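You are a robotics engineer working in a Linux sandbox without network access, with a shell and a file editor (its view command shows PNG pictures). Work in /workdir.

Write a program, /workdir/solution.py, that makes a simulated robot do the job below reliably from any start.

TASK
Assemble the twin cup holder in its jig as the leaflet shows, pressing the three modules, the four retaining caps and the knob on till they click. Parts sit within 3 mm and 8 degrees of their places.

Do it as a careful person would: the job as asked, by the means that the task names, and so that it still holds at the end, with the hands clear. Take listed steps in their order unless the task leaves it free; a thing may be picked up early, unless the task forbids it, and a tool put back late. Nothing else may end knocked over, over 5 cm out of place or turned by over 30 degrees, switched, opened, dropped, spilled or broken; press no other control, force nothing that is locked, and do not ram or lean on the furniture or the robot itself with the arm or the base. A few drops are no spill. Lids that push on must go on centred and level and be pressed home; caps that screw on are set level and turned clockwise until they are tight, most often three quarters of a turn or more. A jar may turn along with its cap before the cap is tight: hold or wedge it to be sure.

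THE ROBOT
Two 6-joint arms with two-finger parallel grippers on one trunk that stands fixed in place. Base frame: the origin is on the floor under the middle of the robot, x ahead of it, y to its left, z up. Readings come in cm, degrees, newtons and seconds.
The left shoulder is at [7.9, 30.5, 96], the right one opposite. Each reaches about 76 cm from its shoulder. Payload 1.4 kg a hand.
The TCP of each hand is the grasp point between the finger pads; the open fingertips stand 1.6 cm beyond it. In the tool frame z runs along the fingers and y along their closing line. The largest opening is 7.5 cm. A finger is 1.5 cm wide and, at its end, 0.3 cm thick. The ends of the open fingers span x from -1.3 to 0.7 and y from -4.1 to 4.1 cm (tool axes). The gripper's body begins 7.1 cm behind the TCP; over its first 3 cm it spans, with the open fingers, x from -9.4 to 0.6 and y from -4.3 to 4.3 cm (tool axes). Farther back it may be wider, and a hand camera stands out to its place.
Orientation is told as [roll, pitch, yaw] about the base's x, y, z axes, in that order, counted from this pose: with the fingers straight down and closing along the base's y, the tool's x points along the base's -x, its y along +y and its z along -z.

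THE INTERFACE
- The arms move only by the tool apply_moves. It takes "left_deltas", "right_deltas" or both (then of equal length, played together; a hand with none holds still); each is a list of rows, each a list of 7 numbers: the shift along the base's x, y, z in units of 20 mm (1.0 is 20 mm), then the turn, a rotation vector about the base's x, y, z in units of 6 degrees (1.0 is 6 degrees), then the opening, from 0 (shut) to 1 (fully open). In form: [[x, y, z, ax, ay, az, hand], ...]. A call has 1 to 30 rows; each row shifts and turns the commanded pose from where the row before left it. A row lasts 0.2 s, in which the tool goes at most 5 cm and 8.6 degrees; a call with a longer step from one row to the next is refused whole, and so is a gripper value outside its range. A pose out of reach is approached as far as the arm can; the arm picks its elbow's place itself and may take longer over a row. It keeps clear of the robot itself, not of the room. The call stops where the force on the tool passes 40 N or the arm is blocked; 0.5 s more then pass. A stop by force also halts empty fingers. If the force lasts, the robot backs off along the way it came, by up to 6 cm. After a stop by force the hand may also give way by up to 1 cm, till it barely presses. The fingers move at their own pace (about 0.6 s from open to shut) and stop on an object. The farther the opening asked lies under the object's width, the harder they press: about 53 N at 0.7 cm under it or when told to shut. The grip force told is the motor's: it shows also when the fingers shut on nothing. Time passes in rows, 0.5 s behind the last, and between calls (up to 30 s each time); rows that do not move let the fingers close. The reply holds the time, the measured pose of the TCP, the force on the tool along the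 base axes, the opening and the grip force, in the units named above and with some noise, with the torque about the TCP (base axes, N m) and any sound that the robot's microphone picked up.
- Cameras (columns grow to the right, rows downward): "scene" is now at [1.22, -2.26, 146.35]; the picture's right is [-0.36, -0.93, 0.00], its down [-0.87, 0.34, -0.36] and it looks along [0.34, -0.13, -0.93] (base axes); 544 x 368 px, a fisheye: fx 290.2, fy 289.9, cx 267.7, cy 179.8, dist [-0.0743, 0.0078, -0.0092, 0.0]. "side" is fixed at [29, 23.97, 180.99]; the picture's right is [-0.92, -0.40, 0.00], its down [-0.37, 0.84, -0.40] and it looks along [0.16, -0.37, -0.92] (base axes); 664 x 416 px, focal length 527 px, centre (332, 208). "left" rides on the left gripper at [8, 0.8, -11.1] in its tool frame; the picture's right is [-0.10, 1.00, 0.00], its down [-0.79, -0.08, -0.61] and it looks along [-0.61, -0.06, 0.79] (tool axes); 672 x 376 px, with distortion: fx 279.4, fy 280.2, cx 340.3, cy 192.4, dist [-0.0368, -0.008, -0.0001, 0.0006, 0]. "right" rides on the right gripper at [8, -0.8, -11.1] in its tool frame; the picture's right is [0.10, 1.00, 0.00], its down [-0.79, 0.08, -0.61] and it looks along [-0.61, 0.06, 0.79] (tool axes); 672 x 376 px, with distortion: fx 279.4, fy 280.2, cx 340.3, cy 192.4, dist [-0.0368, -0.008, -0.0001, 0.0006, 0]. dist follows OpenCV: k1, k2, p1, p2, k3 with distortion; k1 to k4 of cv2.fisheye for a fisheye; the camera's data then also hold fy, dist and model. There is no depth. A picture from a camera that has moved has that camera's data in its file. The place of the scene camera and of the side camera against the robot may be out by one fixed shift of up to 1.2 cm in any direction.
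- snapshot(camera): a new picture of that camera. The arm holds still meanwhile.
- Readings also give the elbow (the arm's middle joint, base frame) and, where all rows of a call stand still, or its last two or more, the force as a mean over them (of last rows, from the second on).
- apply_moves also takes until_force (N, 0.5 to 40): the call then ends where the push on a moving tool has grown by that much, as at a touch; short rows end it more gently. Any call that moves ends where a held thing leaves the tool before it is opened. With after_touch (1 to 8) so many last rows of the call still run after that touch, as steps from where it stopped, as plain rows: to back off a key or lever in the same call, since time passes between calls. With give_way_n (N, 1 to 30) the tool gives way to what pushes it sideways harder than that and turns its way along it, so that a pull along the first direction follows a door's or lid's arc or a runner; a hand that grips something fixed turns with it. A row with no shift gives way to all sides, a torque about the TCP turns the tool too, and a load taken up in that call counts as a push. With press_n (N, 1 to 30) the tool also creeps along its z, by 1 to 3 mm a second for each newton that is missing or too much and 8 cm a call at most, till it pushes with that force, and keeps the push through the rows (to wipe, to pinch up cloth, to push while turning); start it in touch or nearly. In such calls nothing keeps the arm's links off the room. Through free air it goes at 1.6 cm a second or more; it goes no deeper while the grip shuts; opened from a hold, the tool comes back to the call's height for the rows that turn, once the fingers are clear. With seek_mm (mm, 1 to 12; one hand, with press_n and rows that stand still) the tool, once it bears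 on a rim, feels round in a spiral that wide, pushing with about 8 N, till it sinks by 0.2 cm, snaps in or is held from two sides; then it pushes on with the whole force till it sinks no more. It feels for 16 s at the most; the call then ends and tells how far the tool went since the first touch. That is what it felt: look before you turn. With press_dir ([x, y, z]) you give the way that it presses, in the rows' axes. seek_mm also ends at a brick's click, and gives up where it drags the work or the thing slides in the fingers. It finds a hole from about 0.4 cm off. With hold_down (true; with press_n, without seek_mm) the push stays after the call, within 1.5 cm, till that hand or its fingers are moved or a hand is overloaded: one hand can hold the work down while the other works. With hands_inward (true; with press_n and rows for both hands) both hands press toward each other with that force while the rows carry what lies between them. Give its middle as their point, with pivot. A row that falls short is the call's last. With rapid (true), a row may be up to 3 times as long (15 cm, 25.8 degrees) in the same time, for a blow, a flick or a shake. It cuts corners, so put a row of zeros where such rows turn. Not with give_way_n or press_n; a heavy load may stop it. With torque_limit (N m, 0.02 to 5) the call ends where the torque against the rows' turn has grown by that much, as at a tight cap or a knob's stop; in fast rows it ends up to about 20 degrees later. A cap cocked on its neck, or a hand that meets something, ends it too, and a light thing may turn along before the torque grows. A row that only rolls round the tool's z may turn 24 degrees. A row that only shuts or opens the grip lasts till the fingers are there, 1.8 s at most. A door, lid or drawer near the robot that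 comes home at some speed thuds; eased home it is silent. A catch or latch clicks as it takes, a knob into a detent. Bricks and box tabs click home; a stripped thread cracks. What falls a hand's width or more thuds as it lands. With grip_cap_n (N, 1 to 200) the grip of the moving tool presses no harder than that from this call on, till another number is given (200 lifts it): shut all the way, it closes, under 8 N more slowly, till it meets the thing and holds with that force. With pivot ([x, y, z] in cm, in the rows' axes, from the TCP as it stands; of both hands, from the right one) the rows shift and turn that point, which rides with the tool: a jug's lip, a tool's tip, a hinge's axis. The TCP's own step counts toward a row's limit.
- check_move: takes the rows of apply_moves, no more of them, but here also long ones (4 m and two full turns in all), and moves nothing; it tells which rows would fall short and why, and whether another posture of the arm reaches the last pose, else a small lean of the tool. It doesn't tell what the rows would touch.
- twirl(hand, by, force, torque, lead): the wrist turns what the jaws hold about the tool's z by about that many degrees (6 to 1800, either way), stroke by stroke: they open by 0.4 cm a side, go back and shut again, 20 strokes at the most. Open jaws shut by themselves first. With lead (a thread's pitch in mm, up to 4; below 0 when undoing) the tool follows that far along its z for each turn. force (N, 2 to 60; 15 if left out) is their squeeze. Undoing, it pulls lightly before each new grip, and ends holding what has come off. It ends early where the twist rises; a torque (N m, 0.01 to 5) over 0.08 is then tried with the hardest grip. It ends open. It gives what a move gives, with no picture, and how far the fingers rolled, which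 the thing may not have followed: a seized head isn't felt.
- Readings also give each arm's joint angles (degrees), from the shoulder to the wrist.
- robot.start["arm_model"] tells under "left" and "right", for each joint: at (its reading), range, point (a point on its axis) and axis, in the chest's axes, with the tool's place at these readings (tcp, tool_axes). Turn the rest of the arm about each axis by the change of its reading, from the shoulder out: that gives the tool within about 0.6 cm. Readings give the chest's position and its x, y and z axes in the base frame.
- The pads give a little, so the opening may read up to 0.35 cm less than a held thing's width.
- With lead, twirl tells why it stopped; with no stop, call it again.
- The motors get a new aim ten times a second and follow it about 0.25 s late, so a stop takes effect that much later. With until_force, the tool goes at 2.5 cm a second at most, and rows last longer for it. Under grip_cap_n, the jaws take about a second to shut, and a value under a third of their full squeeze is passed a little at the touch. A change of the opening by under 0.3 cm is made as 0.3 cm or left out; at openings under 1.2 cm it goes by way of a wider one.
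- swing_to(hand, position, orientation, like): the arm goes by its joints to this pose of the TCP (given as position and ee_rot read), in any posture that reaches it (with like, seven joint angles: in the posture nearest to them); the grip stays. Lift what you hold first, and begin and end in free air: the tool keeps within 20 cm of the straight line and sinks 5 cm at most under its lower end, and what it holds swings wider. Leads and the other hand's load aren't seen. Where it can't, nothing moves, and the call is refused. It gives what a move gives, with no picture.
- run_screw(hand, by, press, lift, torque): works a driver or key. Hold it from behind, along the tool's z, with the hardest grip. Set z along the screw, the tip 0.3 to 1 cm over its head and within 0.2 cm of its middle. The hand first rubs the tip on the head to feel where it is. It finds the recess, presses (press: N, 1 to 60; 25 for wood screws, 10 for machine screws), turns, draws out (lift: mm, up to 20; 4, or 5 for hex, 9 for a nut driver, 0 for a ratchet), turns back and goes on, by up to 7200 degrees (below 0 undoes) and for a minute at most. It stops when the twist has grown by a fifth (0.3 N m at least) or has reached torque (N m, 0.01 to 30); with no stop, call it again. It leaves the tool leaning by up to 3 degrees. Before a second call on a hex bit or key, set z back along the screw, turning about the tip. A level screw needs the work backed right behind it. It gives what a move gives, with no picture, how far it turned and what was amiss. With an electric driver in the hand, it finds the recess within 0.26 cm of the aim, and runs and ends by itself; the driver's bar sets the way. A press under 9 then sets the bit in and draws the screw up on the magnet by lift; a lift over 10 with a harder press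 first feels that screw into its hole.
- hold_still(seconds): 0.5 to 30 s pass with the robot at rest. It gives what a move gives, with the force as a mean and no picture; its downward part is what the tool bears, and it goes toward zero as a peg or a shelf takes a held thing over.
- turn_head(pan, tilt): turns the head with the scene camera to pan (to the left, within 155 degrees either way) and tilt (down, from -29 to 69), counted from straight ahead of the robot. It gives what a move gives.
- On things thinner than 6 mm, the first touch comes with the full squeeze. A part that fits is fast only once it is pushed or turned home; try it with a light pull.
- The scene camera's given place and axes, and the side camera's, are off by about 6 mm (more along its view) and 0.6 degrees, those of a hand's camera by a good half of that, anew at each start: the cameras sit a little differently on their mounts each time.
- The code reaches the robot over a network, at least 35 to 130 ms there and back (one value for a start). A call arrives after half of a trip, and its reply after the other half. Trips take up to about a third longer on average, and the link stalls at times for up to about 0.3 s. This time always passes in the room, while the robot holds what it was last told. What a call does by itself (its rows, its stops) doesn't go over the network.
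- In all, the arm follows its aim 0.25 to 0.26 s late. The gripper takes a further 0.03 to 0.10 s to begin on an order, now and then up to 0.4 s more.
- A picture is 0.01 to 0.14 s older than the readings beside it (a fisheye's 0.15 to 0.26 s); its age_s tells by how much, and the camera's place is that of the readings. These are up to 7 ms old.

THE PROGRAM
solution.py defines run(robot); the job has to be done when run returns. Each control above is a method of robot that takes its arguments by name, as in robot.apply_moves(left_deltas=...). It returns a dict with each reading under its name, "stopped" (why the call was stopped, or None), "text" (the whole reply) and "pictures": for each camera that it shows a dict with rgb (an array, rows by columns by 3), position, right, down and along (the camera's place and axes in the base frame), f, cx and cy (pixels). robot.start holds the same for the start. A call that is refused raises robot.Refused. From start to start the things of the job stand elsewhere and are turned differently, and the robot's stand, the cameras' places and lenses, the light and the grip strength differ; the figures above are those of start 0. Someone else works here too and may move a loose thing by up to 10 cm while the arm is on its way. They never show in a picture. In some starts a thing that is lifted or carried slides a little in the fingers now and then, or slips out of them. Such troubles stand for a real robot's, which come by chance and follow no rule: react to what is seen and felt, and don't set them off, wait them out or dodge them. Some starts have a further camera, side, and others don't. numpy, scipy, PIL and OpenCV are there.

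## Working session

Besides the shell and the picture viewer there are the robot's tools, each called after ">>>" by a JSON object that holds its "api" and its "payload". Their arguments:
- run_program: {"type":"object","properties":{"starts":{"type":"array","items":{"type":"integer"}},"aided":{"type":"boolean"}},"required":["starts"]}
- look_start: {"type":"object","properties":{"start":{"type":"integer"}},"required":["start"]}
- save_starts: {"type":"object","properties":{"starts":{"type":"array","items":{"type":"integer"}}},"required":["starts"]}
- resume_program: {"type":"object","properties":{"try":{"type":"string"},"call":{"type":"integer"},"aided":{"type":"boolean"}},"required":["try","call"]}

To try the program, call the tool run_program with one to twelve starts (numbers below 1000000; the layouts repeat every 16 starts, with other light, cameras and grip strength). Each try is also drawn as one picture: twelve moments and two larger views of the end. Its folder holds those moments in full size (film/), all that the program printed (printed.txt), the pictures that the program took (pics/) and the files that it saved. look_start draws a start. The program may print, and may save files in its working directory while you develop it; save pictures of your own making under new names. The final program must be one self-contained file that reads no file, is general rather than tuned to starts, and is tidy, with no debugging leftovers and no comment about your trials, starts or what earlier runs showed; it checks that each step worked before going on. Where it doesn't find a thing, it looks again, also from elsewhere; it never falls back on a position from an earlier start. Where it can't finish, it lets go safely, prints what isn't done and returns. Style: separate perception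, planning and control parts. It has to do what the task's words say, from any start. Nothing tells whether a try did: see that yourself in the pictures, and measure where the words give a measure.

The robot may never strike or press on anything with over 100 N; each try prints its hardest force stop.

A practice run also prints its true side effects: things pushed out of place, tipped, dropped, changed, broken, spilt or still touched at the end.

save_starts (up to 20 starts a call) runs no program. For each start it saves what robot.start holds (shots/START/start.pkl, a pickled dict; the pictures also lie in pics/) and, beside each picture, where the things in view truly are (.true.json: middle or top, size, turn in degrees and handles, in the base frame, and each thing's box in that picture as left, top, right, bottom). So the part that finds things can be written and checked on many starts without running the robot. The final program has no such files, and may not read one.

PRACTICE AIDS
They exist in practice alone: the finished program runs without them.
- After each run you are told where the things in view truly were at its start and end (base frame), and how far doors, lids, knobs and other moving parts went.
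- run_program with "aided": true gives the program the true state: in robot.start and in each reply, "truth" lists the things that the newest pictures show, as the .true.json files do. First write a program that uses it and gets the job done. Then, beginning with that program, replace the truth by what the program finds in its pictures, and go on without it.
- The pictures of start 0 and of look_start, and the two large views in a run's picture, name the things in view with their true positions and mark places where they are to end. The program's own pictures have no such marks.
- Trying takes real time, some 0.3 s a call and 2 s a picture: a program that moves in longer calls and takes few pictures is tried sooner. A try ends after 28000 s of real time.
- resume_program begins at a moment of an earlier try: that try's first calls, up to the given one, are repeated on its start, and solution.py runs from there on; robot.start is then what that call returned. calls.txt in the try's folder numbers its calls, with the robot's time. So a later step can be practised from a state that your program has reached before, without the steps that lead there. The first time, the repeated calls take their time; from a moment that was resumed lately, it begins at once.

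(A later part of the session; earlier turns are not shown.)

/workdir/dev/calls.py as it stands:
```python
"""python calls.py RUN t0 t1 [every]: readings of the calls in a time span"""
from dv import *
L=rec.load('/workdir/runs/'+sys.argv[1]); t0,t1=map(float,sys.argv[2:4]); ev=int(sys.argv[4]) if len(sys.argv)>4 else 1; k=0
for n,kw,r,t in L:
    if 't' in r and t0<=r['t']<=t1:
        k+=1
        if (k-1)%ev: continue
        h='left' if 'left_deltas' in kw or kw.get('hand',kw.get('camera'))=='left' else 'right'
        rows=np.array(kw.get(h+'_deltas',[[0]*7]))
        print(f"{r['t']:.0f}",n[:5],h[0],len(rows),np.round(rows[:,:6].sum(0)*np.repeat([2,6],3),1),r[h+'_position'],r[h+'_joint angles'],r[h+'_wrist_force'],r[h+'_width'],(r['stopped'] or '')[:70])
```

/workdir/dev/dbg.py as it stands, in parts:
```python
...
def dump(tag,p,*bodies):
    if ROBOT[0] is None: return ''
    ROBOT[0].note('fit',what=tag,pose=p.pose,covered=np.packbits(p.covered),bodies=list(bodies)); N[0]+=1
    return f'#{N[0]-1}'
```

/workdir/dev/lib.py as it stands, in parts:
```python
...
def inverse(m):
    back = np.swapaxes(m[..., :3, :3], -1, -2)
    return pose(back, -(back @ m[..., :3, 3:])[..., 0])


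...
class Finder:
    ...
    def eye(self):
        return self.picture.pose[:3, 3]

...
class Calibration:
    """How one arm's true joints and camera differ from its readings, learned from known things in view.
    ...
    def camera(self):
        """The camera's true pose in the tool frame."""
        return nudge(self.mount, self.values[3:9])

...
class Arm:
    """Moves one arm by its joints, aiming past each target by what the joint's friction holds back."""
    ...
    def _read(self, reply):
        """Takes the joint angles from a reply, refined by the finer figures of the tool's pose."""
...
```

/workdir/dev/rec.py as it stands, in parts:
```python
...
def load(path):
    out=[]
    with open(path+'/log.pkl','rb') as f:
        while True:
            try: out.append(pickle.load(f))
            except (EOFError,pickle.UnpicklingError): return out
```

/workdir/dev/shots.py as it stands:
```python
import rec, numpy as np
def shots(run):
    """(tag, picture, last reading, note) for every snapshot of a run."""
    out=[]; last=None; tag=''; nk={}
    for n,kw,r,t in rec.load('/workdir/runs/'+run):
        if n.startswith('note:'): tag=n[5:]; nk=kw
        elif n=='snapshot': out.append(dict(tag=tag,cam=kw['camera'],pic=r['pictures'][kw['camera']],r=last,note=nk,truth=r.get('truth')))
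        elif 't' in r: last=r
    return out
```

View /tmp/a.png

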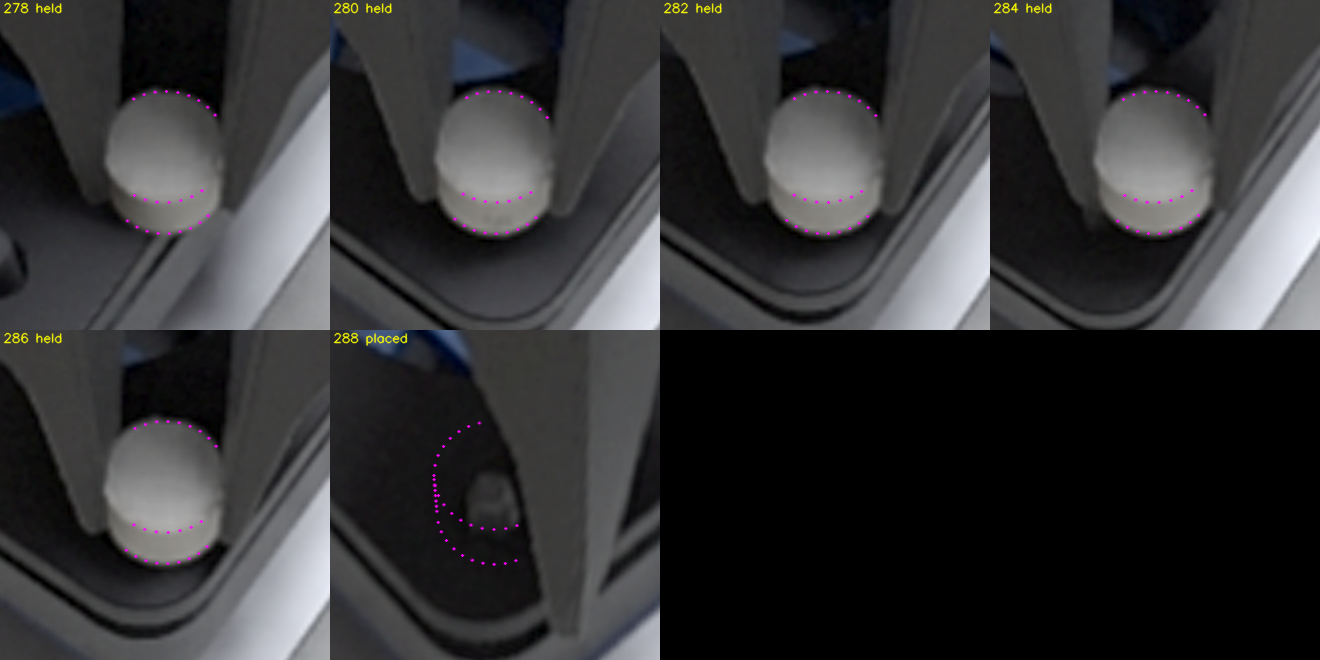

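```bash
cd /workdir/dev; python vf.py 027_start95:275,279,281,283,285,287 9 1 440; cat src/50_calibration.py; cat src/40_edges.py
```

```text
# ======================================================================================
# Perception: where the hand truly is
# ======================================================================================

class Calibration:
    """How one arm's true joints and camera differ from its readings, learned from known things in view.

    The values are a shift of the arm's base, a step of the camera on its mount, and for each joint
    an offset, the play toward its last motion, the sag under load and the play toward that load.
    """

    USUAL = np.r_[np.zeros(15), -0.18, -0.07, -0.03, -0.02, -0.08, -0.05, 0, 0.09, 0, 0.35, 0.2, 0, 0, 0, 0, 0.02, 0.05, 0]
    DOUBT = np.r_[3, 3, 0.2, np.full(6, np.inf), 2, 1.5, 1.5, 4, 3, 3, np.full(6, 0.05),
                  0.01, 0.04, 0.1, 0.2, 0.2, 0.2, 0.01, 0.01, 0.01, 0.05, 0.05, 0.05]
    SCATTER = np.diag([0.04, 0.04, 0.04, 0.12, 0.12, 0.12]) ** 2

    def __init__(self, hand, mount):
        self.hand, self.mount = hand, mount.pose
        self.values, self.views = self.USUAL.copy(), []
        self.local = np.eye(4)      # a last correction, good near the posture of the latest view
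        unsure = np.linalg.inv(mount.information + spread(0.3, 0.25)) + np.linalg.inv(spread(0.05, 0.1))
        self.prior = np.diag(self.DOUBT ** -2.0)
        self.prior[3:9, 3:9] = np.linalg.inv(unsure)

    def _traits(self, q, trend):
        load = weight_torques(self.hand, q)
        return np.stack([np.ones_like(load), trend + 0 * load, load, np.tanh(load / 0.05)], -2)

    def _tool(self, values, q, traits):
        return shift(*values[:3]) @ forward(self.hand, q + (values[9:].reshape(4, 6) * traits).sum(-2))

    def tool(self, q, trend):
        """The tool's true pose at these readings, the joints having last moved with that trend."""
        return self.local @ self._tool(self.values, q, self._traits(q, trend))

    def camera(self):
        """The camera's true pose in the tool frame."""
        return nudge(self.mount, self.values[3:9])

    def rough_readings(self, tool):
        return backward(self.hand, shift(*-self.values[:3]) @ tool) - self.values[9:15]

    def rough_tools(self, q):
        return shift(*self.values[:3]) @ forward(self.hand, q + self.values[9:15])

    def readings(self, tool, trend=0.0):
        """The joint readings at which the tool truly has that pose, or comes nearest to it."""
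        true = backward(self.hand, shift(*-self.values[:3]) @ inverse(self.local) @ tool, least_bend=10.0)
        return true - (self.values[9:].reshape(4, 6) * self._traits(true - self.values[9:15], trend)).sum(-2)

    def learn(self, q, trend, picture, fit, truth, unsure=0.0):
        """Takes in that a thing fitted in the picture truly has a pose (known but for the covariance unsure)."""
        camera = truth @ inverse(fit.pose) @ picture.pose
        to_camera = lever(camera[:3, 3] - truth[:3, 3])
        variance = np.linalg.inv(fit.information + spread(50, 100)) + unsure
        weight = np.linalg.cholesky(np.linalg.inv(to_camera @ variance @ to_camera.T + self.SCATTER)).T
        self.views.append((q, self._traits(q, trend), camera, weight))
        self.views = self.views[:15] + self.views[15:][-60:]
        qs, traits, cameras, weights = (np.array(column) for column in zip(*self.views))

        def misfit(values):
            errors = gap(self._tool(values, qs, traits) @ nudge(self.mount, values[3:9]), cameras)
            return (weights @ errors[..., None])[..., 0]

        errors = misfit(self.values)
        slopes = np.stack([misfit(self.values + step) - errors for step in np.eye(len(self.values)) * 0.01], -1) * 100
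        trust = np.ones(len(qs))
        for _ in range(4):
            weighted = (slopes * trust[:, None, None]).reshape(-1, len(self.values))
            step = -np.linalg.solve(weighted.T @ slopes.reshape(weighted.shape) + self.prior,
                                    weighted.T @ errors.ravel() + self.prior @ (self.values - self.USUAL))
            trust = 1 / (1 + ((errors + slopes @ step) ** 2).sum(1) / 25)
        self.values, self.local = self.values + step, np.eye(4)
        seen = self.tool(q, trend) @ self.camera() @ inverse(camera) @ truth
        known = np.linalg.inv(variance)
        left = np.linalg.solve(known + spread(0.2, 0.2), known @ gap(seen, truth))
        self.local = truth @ inverse(nudge(truth, left))


# ======================================================================================
# Perception: pictures and edge fitting
# ======================================================================================

class Picture:
    """One camera picture with its lens model and the camera's pose in the base frame."""

    def __init__(self, data, where=None):
        self.rgb = np.ascontiguousarray(data["rgb"])
        self.size = np.array(self.rgb.shape[1::-1])
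        self.focal = np.array([data["f"], data.get("fy", data["f"])])
        self.middle = np.array([data["cx"], data["cy"]])
        self.lens, self.dist = data.get("model"), data.get("dist")
        told = pose(np.array([data["right"], data["down"], data["along"]]).T, data["position"])
        self.pose = told if where is None else where
        self.tone = self.rgb.astype(np.float32)
        self.covered = np.zeros(self.rgb.shape[:2], np.uint8)

    def _distort(self, flat):
        x, y = flat[..., 0], flat[..., 1]
        r2 = x * x + y * y
        if self.lens == "fisheye":
            r = np.sqrt(r2) + 1e-9
            t = np.arctan(r)
            return flat * (t * (1 + sum(k * t ** (2 * i + 2) for i, k in enumerate(self.dist))) / r)[..., None]
        if self.lens == "radial":
            k1, k2, p1, p2, k3 = self.dist
            q = np.minimum(r2, 3.5)
            scale = 1 + q * (k1 + q * (k2 + q * k3))
            return np.stack([x * scale + 2 * p1 * x * y + p2 * (r2 + 2 * x * x),
                             y * scale + p1 * (r2 + 2 * y * y) + 2 * p2 * x * y], -1)
        return flat

    def project(self, points):
        local = (points - self.pose[:3, 3]) @ self.pose[:3, :3]
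        return self._distort(local[..., :2] / np.maximum(local[..., 2:], 1e-2)) * self.focal + self.middle

    def rays(self, pixels):
        """Directions in the base frame along which the pixels look."""
        wanted = (np.asarray(pixels, float) - self.middle) / self.focal
        flat = wanted.copy()
        for _ in range(30):
            flat += wanted - self._distort(flat)
        return unit(np.concatenate([flat, np.ones_like(flat[..., :1])], -1) @ self.pose[:3, :3].T)

    def at_height(self, pixels, height):
        rays, eye = self.rays(pixels), self.pose[:3, 3]
        return eye + rays * (height - eye[2]) / np.minimum(rays[..., 2:], -1e-3)

    def shows(self, pixels, border=3):
        """Which pixels lie in the picture and off the robot's own hand."""
        inside = ((pixels > border) & (pixels < self.size - 1 - border)).all(-1)
        index = np.clip(pixels + 0.5, 0, self.size - 1).astype(int)
        return inside & (self.covered[index[..., 1], index[..., 0]] == 0)

    def sample(self, image, pixels, method=cv2.INTER_LINEAR):
        grid = pixels.astype(np.float32).reshape(len(pixels), -1, 2)
        values = cv2.remap(image, grid[..., 0], grid[..., 1], method, borderMode=cv2.BORDER_REPLICATE)
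        return values.reshape(pixels.shape[:-1] + image.shape[2:])

    def normals(self, points, tangents):
        """Pixels of edge points, and the unit normals of the edges in the picture."""
        pixels = self.project(points)
        along = unit(self.project(points + 0.01 * tangents) - pixels)
        return pixels, along[..., ::-1] * (1, -1)

    def slopes(self, points, normals):
        """Pixels that each point moves along its normal for each cm along the base axes."""
        pixels = self.project(points)
        return np.stack([((self.project(points + 0.01 * axis) - pixels) * normals).sum(1) / 0.01
                         for axis in np.eye(3)], 1)

    def cover_hand(self, tool, opening):
        """Marks the pixels that the camera's own gripper hides."""
        body = np.array(list(itertools.product((0.8, -9.0), (-4.5, 4.5), (-6.7, -10.0))))
        for corners in (*on_both_fingers(FINGER_POINT, opening), *on_both_fingers(FINGER_ROOT, opening), body):
            outline = cv2.convexHull(np.int32(np.clip(self.project(carry(tool, corners)), -2000, 2000)))
            cv2.fillConvexPoly(self.covered, outline, 1)
        self.covered = cv2.dilate(self.covered, np.ones((5, 5), np.uint8))

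    def shadow_of(self, bodies):
        """The pixels that the (shape, pose) pairs fill, holes and all, as far as they stand on or over the table."""
        filled = np.zeros_like(self.covered)
        for shape, where in bodies:
            for prism in shape.prisms:
                corners = carry(where, prism.vertices())
                ahead = corners[(corners - self.pose[:3, 3]) @ self.pose[:3, 2] > 1]
                if len(ahead) and corners[:, 2].max() > TABLE_Z + 0.1:
                    cv2.fillConvexPoly(filled, cv2.convexHull(np.int32(np.clip(self.project(ahead), -2000, 2000))), 1)
        return filled > 0

    def edge_strength(self, pixels, normals, reach):
        """Offsets along the normals, how fast tone and colour change there, and the brightness there."""
        offsets = np.arange(-reach - 1, reach + 1.01, 0.5)
        line = pixels[:, None] + offsets[:, None] * normals[:, None]
        along = (normals[:, ::-1] * (1, -1))[:, None]
        profile = sum(self.sample(self.tone, line + k * along, cv2.INTER_CUBIC) for k in (-1, 0, 1)) / 3
        slope = (profile[:, 4:] - profile[:, :-4]) / 2
        grey = slope.mean(2)
        change = np.sqrt(grey ** 2 + 2 * ((slope - grey[..., None]) ** 2).mean(2))
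        return offsets[2:-2], change, profile[:, 2:-2].mean(2) + 70

    def find_edges(self, pixels, normals, reach):
        """For each point the offset of the likeliest edge along its normal, and that edge's strength.

        An edge counts by how much it stands out of the shading beside it, so that soft shadows count little.
        """
        offsets, change, level = self.edge_strength(pixels, normals, reach + 2)
        shading = cv2.erode(change, np.ones((1, 11), np.uint8))
        offsets, change, level, shading = offsets[4:-4], change[:, 4:-4], level[:, 4:-4], shading[:, 4:-4]
        peaks = np.zeros_like(change)
        inner = change[:, 1:-1]
        peaks[:, 1:-1] = ((change - shading) / level)[:, 1:-1] * ((inner > change[:, :-2]) & (inner >= change[:, 2:]))
        best = (np.sqrt(peaks) * np.exp(-(offsets / reach) ** 2)).argmax(1).clip(1, len(offsets) - 2)
        row = np.arange(len(pixels))
        before, peak, after = (change[row, best + k] for k in (-1, 0, 1))
        fine = 0.25 * (before - after) / np.minimum(before - 2 * peak + after, -1e-9)
        return offsets[best] + np.clip(fine, -0.5, 0.5), peaks[row, best]


@dataclass
class Fit:
    pose: np.ndarray
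    support: float = 0.0        # share of the edges in view that the picture bears out
    count: int = 0              # edge points in view
    information: np.ndarray = None

    def merit(self, count):
        """Its support, marked down if far fewer edges than that count are in view."""
        return self.support * min(1.0, self.count / (0.7 * count + 1))


EDGE_FLOOR = 0.0145


def edges_in_view(picture, shape, where, others=()):
    """Indices of the shape's edge points that neither it nor the other (shape, pose) pairs hide."""
    eye = picture.pose[:3, 3]
    index = shape.seen_edges(carry(inverse(where), eye))
    index = index[picture.shows(picture.project(carry(where, shape.points[index])))]
    for other, there in others:
        into = inverse(there)
        index = index[~other.hides(carry(into @ where, shape.points[index]), carry(into, eye))]
    return index


def spread(shifts, turns, axes=None):
    """Information matrix of a pose known to these deviations, along the given axes."""
    root = np.diag(1 / np.r_[np.broadcast_to(shifts, 3), np.broadcast_to(turns, 3)])
    if axes is not None:
        root = root @ np.kron(np.eye(2), axes.T)
    return root.T @ root


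def robust_step(slopes, offsets, trust, reach, prior, strayed):
    """The step that best explains the offsets that agree with each other, and its information matrix."""
    step = np.zeros(6)
    for width in (1.0, 0.5, 0.3, 0.2, 0.2):
        weights = trust / (1 + ((offsets - slopes @ step) / (width * reach)) ** 2)
        information = slopes.T @ (slopes * weights[:, None])
        step = np.linalg.solve(information + prior, slopes.T @ (weights * offsets) - prior @ strayed)
    return step, information


def fit_edges(picture, shape, start, prior, others=(), reaches=(6, 4, 3, 2, 2), expected=None):
    """Pose at which the shape's edges best match the picture; prior holds it to the expected pose."""
    expected = start if expected is None else expected
    now, index = start, ()
    for count, reach in enumerate(reaches):
        if count in (0, 2):
            index = edges_in_view(picture, shape, now, others)
        if len(index) < 8:
            return Fit(start)
        points, tangents = shape.edges_at(now, index)
        pixels, normals = picture.normals(points, tangents)
        offsets, strength = picture.find_edges(pixels, normals, reach)
        by_point = picture.slopes(points, normals)
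        slopes = np.c_[by_point, np.cross(points - now[:3, 3], by_point) * DEG]
        trust = np.clip(strength / EDGE_FLOOR - 0.6, 0, 2) / 2 / (0.5 + 0.1 * reach) ** 2
        step, information = robust_step(slopes, offsets, trust, reach, prior, gap(now, expected))
        now = nudge(now, step)
    borne_out = (np.abs(offsets - slopes @ step) < 0.7) & (strength > EDGE_FLOOR)
    return Fit(now, borne_out.mean(), len(index), information)
```

View /tmp/a.png

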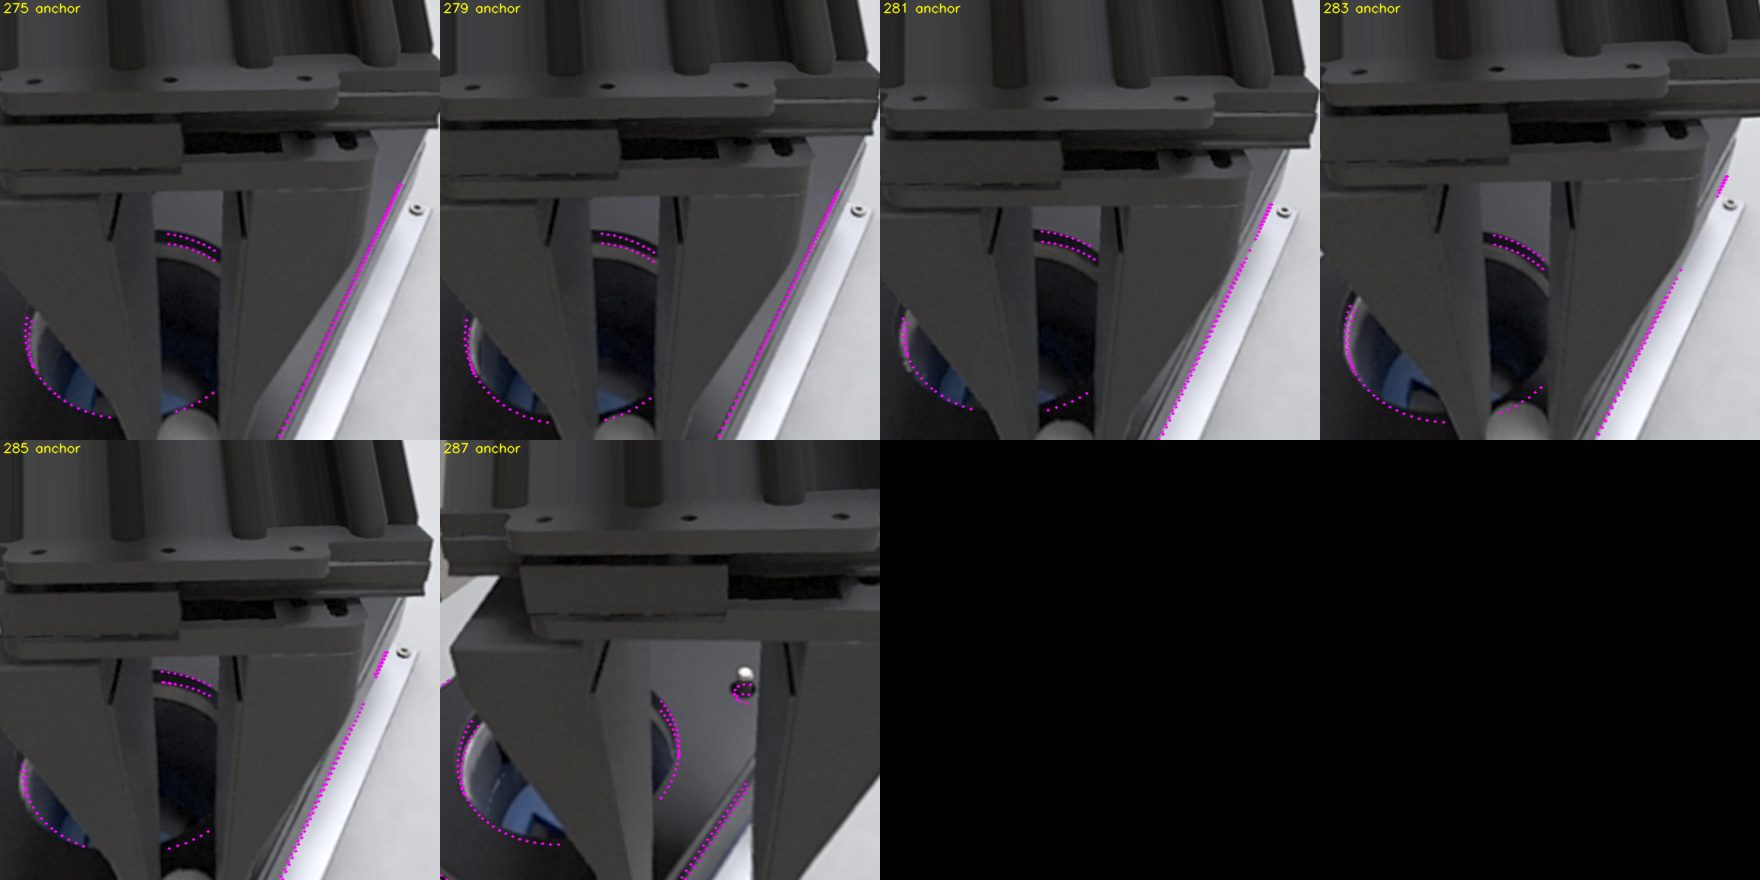

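```bash
cd /workdir/dev; python calls.py 027_start95 1266 1306 | cut -c1-190; cat src/20_shapes.py
```

```text
1266 apply r 15 [ 1.3  1.9  1.  -1.6 -0.9 -1.5] [56.2, -20.49, 84.94] [18.8, 60.5, 0.0, 45.6, 74.7, 100.1, -99.6] [-7.4, -3.2, 0.2] 1.48 
1268 apply r 7 [ 0.7  0.3  0.6  1.1 -3.1  1.6] [56.42, -20.4, 84.18] [18.8, 59.8, 0.0, 48.7, 71.3, 100.2, -100.2] [6.3, 1.3, 1.3] 1.48 
1269 apply r 2 [-0.6 -0.1 -0.7  1.7  2.6 -1. ] [56.2, -20.27, 84.01] [18.7, 60.0, 0.0, 48.5, 71.8, 99.2, -100.1] [-0.6, 0.1, -1.1] 1.48 
1271 apply r 7 [-0.7 -0.3 -3.3 -0.9  3.2 -0.2] [56.02, -20.37, 83.17] [18.7, 60.9, 0.0, 48.6, 71.7, 99.1, -100.1] [0.7, -0.7, 4.9] 1.48 
1273 apply r 6 [ 1.2  0.1  5.9  0.8 -4.8 -0.1] [56.12, -20.45, 84.57] [18.6, 61.3, 0.0, 44.8, 75.4, 99.2, -100.1] [-0.1, -0.5, -1.5] 1.48 
1277 apply r 15 [-1.  -3.1 -0.7 -2.   0.1  0.1] [55.0, -22.94, 84.63] [16.5, 54.8, 0.0, 57.2, 69.3, 100.2, -102.3] [7.0, 3.2, 0.1] 1.48 
1278 apply r 2 [-0.4  0.4 -2.8  0.1  2.2 -1.3] [55.18, -22.85, 84.55] [16.6, 55.0, 0.0, 57.0, 68.8, 100.2, -101.6] [-1.5, -0.3, 1.0] 1.48 
1279 apply r 2 [-0.5 -0.4  0.1 -1.3  1.5  0.6] [55.01, -22.91, 84.48] [16.6, 55.1, 0.0, 56.9, 69.3, 100.3, -101.6] [-3.0, -0.7, 0.5] 1.48 
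1280 apply r 2 [ 0.2  0.3 -0.1  1.  -0.5  0. ] [54.96, -22.91, 84.36] [16.6, 55.3, 0.0, 56.8, 69.3, 100.3, -101.6] [-4.6, -1.3, 0.0] 1.48 
1282 apply r 5 [-0.4  0.  -1.1 -0.   1.5 -0. ] [54.9, -22.91, 83.96] [16.6, 55.7, 0.0, 56.9, 69.2, 100.2, -101.6] [-2.5, -0.3, 2.1] 1.48 
1283 apply r 4 [-0.2  0.1 -0.5  0.4  0.7  0. ] [54.92, -22.9, 83.92] [16.6, 56.0, 0.0, 56.5, 69.5, 100.2, -101.6] [-6.4, -1.2, 4.3] 1.48 
1287 apply r 17 [-0.2  0.1  0.3  0.3  0.6  0. ] [54.95, -22.91, 83.93] [16.6, 56.2, 0.0, 56.1, 69.8, 100.2, -101.6] [-0.6, -0.3, 4.4] 1.48 
1291 apply r 17 [ 0.8 -0.2  0.2 -1.  -2.   0.3] [55.08, -22.98, 83.95] [16.6, 56.6, 0.0, 55.4, 70.1, 100.6, -101.6] [-8.7, -2.1, 3.5] 1.48 
1292 apply r 1 [ 0.4  0.1  2.1  0.2 -1.7  0. ] [55.45, -22.85, 84.35] [16.6, 56.6, 0.0, 54.4, 70.3, 100.7, -101.6] [-5.7, -1.3, -0.5] 1.48 
1294 apply r 5 [ 0.8  0.6  3.2  0.6 -2.1  1.8] [55.93, -22.61, 85.9] [16.7, 56.8, 0.0, 50.7, 73.1, 100.7, -102.3] [0.9, -0.3, -1.1] 1.48 
1295 apply r 2 [-0.7 -0.8 -3.3 -2.5  3.7 -0.9] [55.76, -22.82, 85.1] [16.7, 57.8, 0.0, 50.6, 73.4, 101.1, -102.3] [-2.0, 0.0, 0.1] 1.48 
1296 apply r 5 [-0.1  0.3 -1.3  1.   1.  -0.1] [55.49, -22.96, 84.08] [16.6, 59.1, 0.0, 50.5, 73.5, 101.1, -102.3] [-2.8, -0.2, 1.3] 1.48 
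1298 apply r 3 [ 0.1  0.1  0.9  3.2 -3.1 -1.6] [55.44, -22.97, 83.95] [16.5, 56.7, 0.0, 55.2, 69.4, 100.6, -102.0] [6.3, 2.5, 3.2] 1.48 
1299 apply r 1 [ 0.2 -0.2  0.4 -2.1 -0.2  0.9] [55.54, -22.98, 83.98] [16.5, 56.8, 0.0, 55.0, 69.4, 100.9, -102.1] [0.3, 0.4, 1.0] 1.48 
1300 apply r 4 [-2.4  0.5 -5.3  2.   7.8 -0.1] [55.51, -22.9, 83.73] [16.5, 57.9, 0.0, 53.4, 70.7, 100.5, -102.1] [-7.0, -1.0, 11.1] 1.48 
1302 apply r 4 [-1.9  0.5 -3.2  2.2  5.6 -0.5] [55.53, -22.91, 83.61] [16.5, 58.7, 0.0, 52.2, 71.6, 100.5, -102.1] [-3.7, -0.5, 19.7] 1.48 
1303 apply r 4 [-1.4  0.3 -2.2  1.5  3.9 -0.5] [57.85, -23.11, 81.54] [15.4, 62.0, 0.0, 50.6, 65.8, 100.2, -102.6] [3.7, -4.2, 18.4] 1.48 
1304 apply r 4 [  8.1  -1.5   8.3  -4.7 -19.7   0.1] [58.52, -23.17, 81.91] [15.3, 62.1, 0.0, 49.8, 65.1, 100.6, -102.5] [1.0, 0.2, 2.3] 1.48 
1305 apply r 1 [ 0.7 -0.1  0.4 -0.  -1.5 -0.2] [58.68, -23.19, 82.06] [15.3, 62.2, 0.0, 49.3, 65.1, 100.7, -102.5] [-3.8, 0.1, 0.0] 1.48 
# ======================================================================================
# Models: shapes
# ======================================================================================

def rectangle(x0, x1, y0, y1):
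    return np.array([(x0, y0), (x1, y0), (x1, y1), (x0, y1)], float)


def arc(radius, start, end, centre=(0, 0), step=7.5):
    angles = np.linspace(start, end, int(np.ceil(abs(end - start) / step)) + 1) * DEG
    return np.c_[np.cos(angles), np.sin(angles)] * radius + centre


def circle(radius, centre=(0, 0), step=7.5):
    return arc(radius, 0, 360, centre, step)[:-1]


def rounded(half_x, half_y, radius):
    corners = [(1, 1), (-1, 1), (-1, -1), (1, -1)]
    return np.vstack([arc(radius, 90 * k, 90 * k + 90, (u * (half_x - radius), v * (half_y - radius)), 15)
                      for k, (u, v) in enumerate(corners)])


class Prism:
    """An outline with holes (all counter-clockwise), drawn out along z from low to high.

    Its lower rim may be bevelled. The frame places it in the shape that it belongs to.
    """

    def __init__(self, outline, low, high, colour, holes=(), frame=None, bevel=0.0, spacing=0.2):
        self.loops = [np.asarray(outline, float)] + [np.asarray(h, float)[::-1] for h in holes]
        self.low, self.high, self.colour, self.bevel, self.spacing = low, high, colour, bevel, spacing
        self.frame = np.eye(4) if frame is None else frame
        self.corner = self.loops[0].min(0) - 1.0
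        size = self.loops[0].max(0) + 1.0 - self.corner
        self.cell = max(size.max() / 900, 0.015)
        solid = np.zeros((size[::-1] / self.cell).astype(int) + 1, np.uint8)
        cv2.fillPoly(solid, [np.int32((loop - self.corner) / self.cell * 16) for loop in self.loops], 1, shift=4)
        outside, inside = (cv2.distanceTransform(m, cv2.DIST_L2, 5) for m in (1 - solid, solid))
        self.field = (outside - inside + solid) * self.cell

    def _flat_distance(self, places):
        cells = (places - self.corner) / self.cell
        inner = np.clip(cells, 0, np.array(self.field.shape[::-1]) - 1)
        index = (inner + 0.5).astype(int)
        return self.field[index[..., 1], index[..., 0]] + norm(cells - inner, axis=-1) * self.cell

    def distance(self, points):
        """Signed distance of points (in the shape's frame) from the prism."""
        local = (points - self.frame[:3, 3]) @ self.frame[:3, :3]
        flat, below = self._flat_distance(local[..., :2]), self.low - local[..., 2]
        found = np.maximum(flat, np.maximum(below, local[..., 2] - self.high))
        return np.maximum(found, (flat + below + self.bevel) * 0.707) if self.bevel else found

    def _rim(self):
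        """Points along the outline and the holes, with the direction and the outward normal there."""
        for loop in self.loops:
            sides = np.roll(loop, -1, 0) - loop
            ends = np.cumsum(norm(sides, axis=1))
            places = np.arange(self.spacing / 2, ends[-1], self.spacing)
            for place, k in zip(places, np.searchsorted(ends, places)):
                along = unit(np.r_[sides[k], 0])
                yield np.r_[loop[k] + sides[k], 0] - along * (ends[k] - place), along, np.cross(along, Z_AXIS)

    def _heights(self):
        low = self.low + self.bevel
        count = max(1, round((self.high - low) / self.spacing))
        return low + (np.arange(count) + 0.5) / count * (self.high - low)

    def _placed(self, rows, vectors):
        rows = np.array(rows, float)
        rows[:, :3 * vectors] = (rows[:, :3 * vectors].reshape(-1, 3) @ self.frame[:3, :3].T).reshape(len(rows), -1)
        rows[:, :3] += self.frame[:3, 3]
        return rows

    def edges(self):
        """Rows of point, tangent, the normals of the two faces that meet there, and 1 if the edge is round."""
        rows = []
        for point, along, out in self._rim():
            under = unit(out - Z_AXIS) if self.bevel else -Z_AXIS
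            rows.append(np.r_[point + self.high * Z_AXIS, along, out, Z_AXIS, 0])
            rows.append(np.r_[point + (self.low + self.bevel) * Z_AXIS, along, out, under, 0])
            if self.bevel:
                rows.append(np.r_[point + self.low * Z_AXIS - self.bevel * out, along, under, -Z_AXIS, 0])
        for loop in self.loops:
            outs = np.cross(unit(np.c_[np.roll(loop, -1, 0) - loop, np.zeros(len(loop))]), Z_AXIS)
            for k, point in enumerate(loop):
                smooth = outs[k] @ outs[k - 1] > 0.8
                rows += [np.r_[point, z, Z_AXIS, outs[k], outs[k - 1], smooth] for z in self._heights()]
        return self._placed(rows, 4)

    def skin(self):
        """Rows of point and normal, spread over the faces."""
        rows = [np.r_[point + z * Z_AXIS, out] for point, _, out in self._rim() for z in self._heights()]
        low, high = self.loops[0].min(0), self.loops[0].max(0)
        lines = [np.linspace(a, b, 2 * max(1, round((b - a) / self.spacing)) + 1)[1::2] for a, b in zip(low, high)]
        grid = np.stack(np.meshgrid(*lines), -1).reshape(-1, 2)
        rows += [[*place, z, 0, 0, up] for place in grid[self._flat_distance(grid) < -0.05]
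                 for z, up in ((self.high, 1), (self.low, -1))]
        return self._placed(rows, 2)

    def vertices(self):
        return carry(self.frame, np.vstack([np.c_[self.loops[0], np.full(len(self.loops[0]), z)]
                                            for z in (self.low, self.high)]))


class Shape:
    """A rigid body made of prisms, with the edges and the coloured skin that a camera can see of it."""

    def __init__(self, *prisms):
        self.prisms = prisms
        self.vertices = np.vstack([p.vertices() for p in prisms])
        self.centre = (self.vertices.min(0) + self.vertices.max(0)) / 2
        self.radius = norm(self.vertices - self.centre, axis=1).max()
        skins = [p.skin() for p in prisms]
        rows, colours = np.vstack(skins), np.repeat([p.colour for p in prisms], [len(s) for s in skins])
        outer = self.distance(rows[:, :3] + 0.04 * rows[:, 3:]) > 0.02
        self.skin, self.skin_normals, self.colours = rows[outer, :3], rows[outer, 3:], colours[outer]
        self._sample()

    def _sample(self):
        rows = np.vstack([p.edges() for p in self.prisms])
        # Edges that lie within the body or in a flat part of its skin don't show.
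        first, second = rows[:, 6:9], rows[:, 9:12]
        probes = [rows[:, :3] + 0.06 * unit(v) for v in (first + second, first - second, second - first)]
        buried = np.array([self.distance(p) < 0 for p in probes])
        sharp = (first * second).sum(1) < 0.5
        rows = rows[~buried[0] & ((buried[1] == buried[2]) | ~sharp)]
        self.points, self.tangents = rows[:, :3], rows[:, 3:6]
        self.normals, self.round = rows[:, 6:12].reshape(-1, 2, 3), rows[:, 12] > 0

    def distance(self, points):
        return np.min([p.distance(points) for p in self.prisms], axis=0)

    def edges_at(self, where, index):
        """Some of its edge points and their tangents, with the body at a pose."""
        return carry(where, self.points[index]), self.tangents[index] @ where[:3, :3].T

    def hides(self, points, eye):
        """Which of the points the body hides from the eye (all in the shape's frame)."""
        rays = unit(eye - points)
        middle = ((self.centre - points) * rays).sum(1)
        chord = self.radius ** 2 - (norm(self.centre - points, axis=1) ** 2 - middle ** 2)
        near = np.flatnonzero((chord > 0) & (middle > -self.radius))
        hidden = np.zeros(len(points), bool)
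        travelled = np.maximum(middle[near] - np.sqrt(chord[near]), 0.08)
        end = middle[near] + np.sqrt(chord[near])
        for _ in range(40):
            if not len(near):
                break
            free = self.distance(points[near] + rays[near] * travelled[:, None])
            hidden[near] = free < -0.02
            travelled = travelled + np.maximum(free, 0.06)
            going = ~hidden[near] & (travelled < end)
            near, travelled, end = near[going], travelled[going], end[going]
        return hidden

    def seen_edges(self, eye):
        """Indices of the edge points that show from the eye."""
        facing = (self.normals * unit(eye - self.points)[:, None]).sum(2) > 0
        index = np.flatnonzero(np.where(self.round, facing[:, 0] != facing[:, 1], facing.any(1)))
        return index[~self.hides(self.points[index], eye)]


class Stencil(Shape):
    """A body that is matched in pictures by the upper rims of its first prism alone."""

    def _sample(self):
        rows = self.prisms[0].edges()
        rows = rows[rows[:, 11] > 0.9]
        self.points, self.tangents = rows[:, :3], rows[:, 3:6]

    def seen_edges(self, eye):
        return np.arange(len(self.points))
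```

```bash
cd /workdir/dev; cat src/45_search.py; cat rec.py dbg.py; grep -n "def aligned" -A28 src/47_finding.py
```

```text
# ======================================================================================
# Perception: searching for outlines
# ======================================================================================

def edge_field(grey, valid, full=0.04, sharp=False, blur=1.25):
    """Each pixel's edge as a vector at twice its angle, of length one at full contrast.

    If only sharp edges are wanted, an edge counts by how much it stands out of the shading about it.
    """
    tone = cv2.GaussianBlur(np.log(grey + 25), (0, 0), blur)
    across, down = (cv2.Sobel(tone, -1, *order) * (blur / 8) for order in ((1, 0), (0, 1)))
    size = np.hypot(across, down) + 1e-6
    own = size - sharp * cv2.morphologyEx(size, cv2.MORPH_OPEN, cv2.getStructuringElement(cv2.MORPH_ELLIPSE, (7, 7)))
    scale = valid * own ** 2 / (own ** 2 + full ** 2) / size ** 2
    return (across ** 2 - down ** 2) * scale, 2 * across * down * scale


class PlanView:
    """A picture as seen from straight above on a level plane, and the edges in it."""

    def __init__(self, picture, low, high, height, cell, **edge_options):
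        self.cell = cell
        xs, ys = (np.arange(a, b, cell) for a, b in zip(low, high))
        self.points = np.stack(np.broadcast_arrays(xs[None], ys[:, None], height), -1)
        self.pixels = picture.project(self.points)
        self.valid = picture.shows(self.pixels, 1).astype(np.float32)
        self.field = edge_field(picture.sample(picture.tone, self.pixels).mean(2), self.valid, **edge_options)

    def match(self, points, tangents):
        """How well the edges bear out an outline whose origin lies at each cell, from -1 to 1."""
        half = int(np.abs(points[:, :2]).max() / self.cell) + 2
        cells = np.rint(points[:, :2] / self.cell).astype(int) + half
        angle = 2 * np.arctan2(tangents[:, 0], -tangents[:, 1])
        sums = []
        for image, weights in zip((*self.field, self.valid), (np.cos(angle), np.sin(angle), 1.0)):
            kernel = np.zeros((2 * half + 1,) * 2, np.float32)
            np.add.at(kernel, (cells[:, 1], cells[:, 0]), weights)
            sums.append(cv2.filter2D(image, -1, kernel, borderType=cv2.BORDER_CONSTANT))
        return (sums[0] + sums[1]) / np.maximum(sums[2], 0.6 * len(points))

    def peaks(self, score, floor, apart, most):
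        """The cells of the highest separate peaks."""
        size = 2 * int(apart / self.cell) + 1
        rows, columns = np.nonzero((score == cv2.dilate(score, np.ones((size, size), np.uint8))) & (score > floor))
        order = np.argsort(-score[rows, columns])[:most]
        return list(zip(rows[order], columns[order]))


def search_outline(picture, shape, low, high, levels, yaws, cell, most=3):
    """The likeliest level poses of a shape, by the rims of its top face, with that face at one of the levels."""
    top = shape.prisms[0].high
    rim = (np.abs(shape.points[:, 2] - top) < 1e-3)
    found = []
    for level in levels:
        view = PlanView(picture, low, high, level, cell)
        for yaw in yaws:
            turned = rot(2, yaw)
            score = view.match(shape.points[rim] @ turned.T, shape.tangents[rim] @ turned.T)
            found += [(score[k], pose(turned, view.points[k] - top * Z_AXIS)) for k in view.peaks(score, 0, 3, 1)]
    found.sort(key=lambda item: -item[0])
    return found[:most]


def fit_housing(picture, expected, doubt, hiders=()):
    """The housing's pose in a picture whose camera is known to about doubt (cm, at the housing)."""
    prior = spread(2 * doubt + 0.2, 3 * doubt + 0.5)
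    best = fit_edges(picture, HOUSING, expected, prior, hiders) if doubt < 1 else Fit(expected)
    if best.support < 0.6 + 0.2 * (doubt > 0.6):
        reach = 14 + 2 * doubt
        levels = expected[2, 3] + np.array([0, -0.8, 0.8]) * doubt
        yaws = heading(expected) + np.linspace(-3, 3, 5) * min(doubt, 3)
        for _, start in search_outline(picture, HOUSING, expected[:2, 3] - reach, expected[:2, 3] + reach,
                                       levels, yaws, 0.25):
            fit = fit_edges(picture, HOUSING, start, prior, hiders, (10, 8, 6, 4, 3, 2, 2))
            if norm(gap(fit.pose, expected)[:3]) < 2 + 4 * doubt:
                best = max(best, fit, key=lambda f: f.support - 0.1 * min(norm(gap(f.pose, expected)[:3]), 1))
    return best


def discover_housing(picture):
    """The housing's fit in a picture, wherever it stands before the robot, or None.

    The bezel has the same outline, but its size in the picture shows that it lies lower.
    """
    starts = []
    for _, start in search_outline(picture, HOUSING, (25, -55), (80, 40), HOUSING_TOP + np.array([-2, 0, 2]),
                                   np.arange(-118, -61, 4), 0.3, 20):
        if all(norm(start[:2, 3] - other[:2, 3]) > 5 for other in starts):
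            starts.append(start)
    reaches = (10, 8, 6, 4, 3, 2, 2) if picture.pose[2, 3] < 125 else (3, 2, 2, 2)
    fits = [fit_edges(picture, HOUSING, start, spread(3, 5), (), reaches) for start in starts[:3]]
    return max((fit for fit in fits if fit.support > 0.8 and fit.count > 200 and abs(fit.pose[2, 3] - HOUSING_TOP) < 2.8),
               key=lambda fit: fit.support, default=None)


def agreed_housing(fits):
    """The housing's pose from its fits by camera; those that don't ride on a hand are placed best."""
    best = max(fits.values(), key=lambda fit: fit.support).pose
    rows = np.array([(*fit.pose[:2, 3], heading(fit.pose), 1 if camera in HANDS else 4) for camera, fit in fits.items()
                     if norm(fit.pose[:2, 3] - best[:2, 3]) < 8])
    x, y, yaw = np.average(rows[:, :3], 0, rows[:, 3])
    return pose(rot(2, yaw), (x, y, HOUSING_TOP))


def fit_camera_mount(picture, mount, opening):
    """The camera's pose in the tool frame, from the outlines of the dark fingers against what lies behind."""
    pieces = [(a + (b - a) * t, unit(b - a), outward) for line, outward in ((FINGER_FRONT, 1), (FINGER_BACK, -1))
              for a, b in zip(line, line[1:]) for t in (0.125, 0.375, 0.625, 0.875)]
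    points, tangents, outward = (np.array(column) for column in zip(*pieces))
    points = on_both_fingers(points, opening).reshape(-1, 3)
    tangents, outward = on_both_fingers(tangents, 0).reshape(-1, 3), np.r_[outward, -outward]
    prior, now, grey = spread(0.3, 0.25), mount, picture.tone.mean(2)
    for reach in (16, 10, 6, 3, 2, 2):
        picture.pose = now
        pixels, normals = picture.normals(points, tangents)
        normals *= np.sign(((picture.project(points + 0.01 * outward[:, None] * Y_AXIS) - pixels) * normals)
                           .sum(1, keepdims=True))
        offsets = np.arange(-reach - 1, reach + 1.01, 0.25)
        profile = picture.sample(grey, pixels[:, None] + offsets[:, None] * normals[:, None], cv2.INTER_CUBIC)
        rise, offsets = profile[:, 8:] - profile[:, :-8], offsets[4:-4]
        best = (rise * np.exp(-0.5 * (offsets / reach) ** 2)).argmax(1)
        by_point = -picture.slopes(points, normals)
        slopes = np.c_[by_point, np.cross(points - now[:3, 3], by_point) * DEG]
        trust = (rise.max(1) > 12) / 0.5 ** 2
        step, information = robust_step(slopes, offsets[best], trust, reach, prior, gap(now, mount))
        now = nudge(now, step)
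    return Fit(now, np.mean((np.abs(offsets[best] - slopes @ step) < 0.7) & (trust > 0)), len(points), information)


"""Development wrapper: records every call and reply to log.pkl."""
import pickle, time, atexit
class Rec:
    def __init__(s, robot):
        s._r=robot; s.start=robot.start; s.Refused=robot.Refused; s.log=[('start',{},robot.start,0.0)]; s.t0=time.time()
        s.f=open('log.pkl','wb'); pickle.dump(s.log[0],s.f); s.n=0; s.t=0
        import dbg; dbg.ROBOT[0]=s
    def __getattr__(s,name):
        fn=getattr(s._r,name)
        def call(**kw):
            s.n+=1
            r=fn(**kw)
            q=dict(r); s.t=r.get('t',s.t)
            pickle.dump((name,kw,q,time.time()-s.t0),s.f); s.f.flush()
            return r
        return call
    def note(s,tag,**kw):
        pickle.dump(('note:'+tag,kw,{},time.time()-s.t0),s.f); s.f.flush()
def load(path):
    out=[]
    with open(path+'/log.pkl','rb') as f:
        while True:
            try: out.append(pickle.load(f))
            except (EOFError,pickle.UnpicklingError): return out
import numpy as np, re
ROBOT=[None]; F=[None]
def fmt(x):
    if isinstance(x,(float,np.floating)): return f'{x:.2f}'
    if isinstance(x,np.ndarray): return '['+' '.join(f'{v:.2f}' for v in x.ravel())+']'
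    return str(x)
def log(*a):
    if ROBOT[0] is None: return
    if F[0] is None: F[0]=open('out.txt','a')
    print(f'{ROBOT[0].t:.0f}',re.sub(r'(?<![\d.])(-?)0\.',r'\1.',' '.join(map(fmt,a))),file=F[0],flush=True)
N=[0]
def dump(tag,p,*bodies):
    if ROBOT[0] is None: return ''
    ROBOT[0].note('fit',what=tag,pose=p.pose,covered=np.packbits(p.covered),bodies=list(bodies)); N[0]+=1
    return f'#{N[0]-1}'
165:    def aligned(self, kind, where, reach):
166-        """How well a part's edges meet those in the picture when it is shifted within reach, and its best pose."""
167-        picture, shape = self.picture, kind.shape
168-        index, middle = shape.seen_edges(carry(inverse(where), self.eye)), carry(where, shape.centre)
169-        pixels, normals = picture.normals(*shape.edges_at(where, index))
170-        offsets = np.stack(np.meshgrid(*[np.arange(-reach, reach + 0.01, 0.1)] * 2, [0.0]), -1).reshape(-1, 3)
171-        moved = pixels + (picture.project(middle + offsets) - picture.project(middle))[:, None]
172-        scores = self._edge_match(moved, normals, self.edges)
173-        return scores.max(), shift(*offsets[scores.argmax()]) @ where
174-
175-    def scattered(self, shape, where, frame, doubt, prior):
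176-        """The best fit among many poses that stray from one by about doubt (shifts and turns, in a frame)."""
177-        picture, hiders, random = self.picture, self._in_the_way(shape, where), np.random.default_rng(0)
178-        index = edges_in_view(picture, shape, where, hiders)
179-        if len(index) < 8:
180-            return Fit(where)
181-        points, tangents = shape.edges_at(where, index[::len(index) // 160 + 1])
182-        normals, edges = picture.normals(points, tangents)[1], [cv2.GaussianBlur(e, (0, 0), 1.5) for e in self.edges]
183-
184-        def moves(strays):
185-            return frame @ pose(turn(strays[:, 3:] * doubt[3:]), strays[:, :3] * doubt[:3]) @ inverse(frame)
186-
187-        def ranked(strays):
188-            return strays[np.argsort(-self._edge_match(picture.project(carry(moves(strays), points)), normals, edges))]
189-
190-        crowd, chosen = random.normal(size=(4000, 6)), []
191-        crowd[::4, 3:5] *= (3, 2)
192-        for shrink in (0.3, 0.15, 0.07):
193-            best = ranked(crowd)[:100]
```

```bash
cd /workdir/dev; cat > mk_cover.py <<'E'
"""dataset of anchors on the covered housing"""
from dv import *
import glob,zlib
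out=[]
for d in sorted(glob.glob('/workdir/runs/02[257]_*')):
    run=d.split('/')[-1]; states=sorted((int(f.split('_')[-1][:-4]),f) for f in glob.glob(d+'/state_*.pkl'))
    S=None
    for n,f in states:
        s=pickle.load(open(f,'rb'))
        if any(p[0]=='bezel' and p[3] is not None for p in s['parts']): S=s; n0=n; break
    if S is None: continue
    arms={}
    for h,(dd,c) in S['arms'].items():
        a=arms[h]=Arm.__new__(Arm); a.__dict__.update(dd); a.calibration=Calibration.__new__(Calibration); a.calibration.__dict__.update(c); a.calibration.local=np.eye(4)
    n=0; last=None; idx=-1; group=0; cur=None
    for name,kw,r,t in rec.load(d):
        if name=='note:fit': idx+=1
        if not name.startswith('note') and name!='start': n+=1
        if n<=n0: continue
        if name in('apply_moves','swing_to'):
            h='left' if 'left_deltas' in kw or kw.get('hand')=='left' else 'right'; w0=arms[h].width; arms[h]._read(r)
            if abs(w0-arms[h].width)>.3: group+=1
        if name=='snapshot': last=(kw['camera'],r['pictures'][kw['camera']],r['t']); cur=None
        if name=='note:fit' and kw['what']=='anchor':
            h=last[0]; a=arms[h]; parts=[s for m,f in states if m<=n for s in [f]][-1]
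            parts=[(p[0],p[1]) for p in pickle.load(open(parts,'rb'))['parts'] if p[3] is not None]
            data={k:v for k,v in last[1].items() if k!='rgb'}
            cur=dict(run=run,idx=idx,t=last[2],hand=h,group=group,data=data,png=cv2.imencode('.png',last[1]['rgb'])[1],covered=zlib.compress(kw['covered'].tobytes()),logged=kw['pose'],logfit=kw['bodies'][0][1],tool=a.tool,camera=a.calibration.camera(),H=S['H'],parts=parts,held=None,q=a.q,trend=a.trend)
            out.append(cur)
        if name=='note:fit' and kw['what']=='held' and cur is not None:
            cur['held']=(kw['bodies'][0][0],inverse(kw['pose'])@kw['bodies'][0][1])
    print(run,len(out),flush=True)
pickle.dump(out,open('cover.pkl','wb'))
E
python - < mk_cover.py | tail -3; ls -la cover.pkl
```

```text
Traceback (most recent call last):
  File "<stdin>", line 23, in <module>
KeyError: 't'
ls: cannot access 'cover.pkl': No such file or directory
```

```bash
cd /workdir/dev; sed -i "s/r\['pictures'\]\[kw\['camera'\]\],r\['t'\])/r['pictures'][kw['camera']],n)/" mk_cover.py; python - < mk_cover.py | tail -3; ls -la cover.pkl
```

```text
027_start95 966
027_start98 1031
027_start99 1072
-rw-r--r-- 1 agent agent 350275191 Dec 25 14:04 cover.pkl
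```

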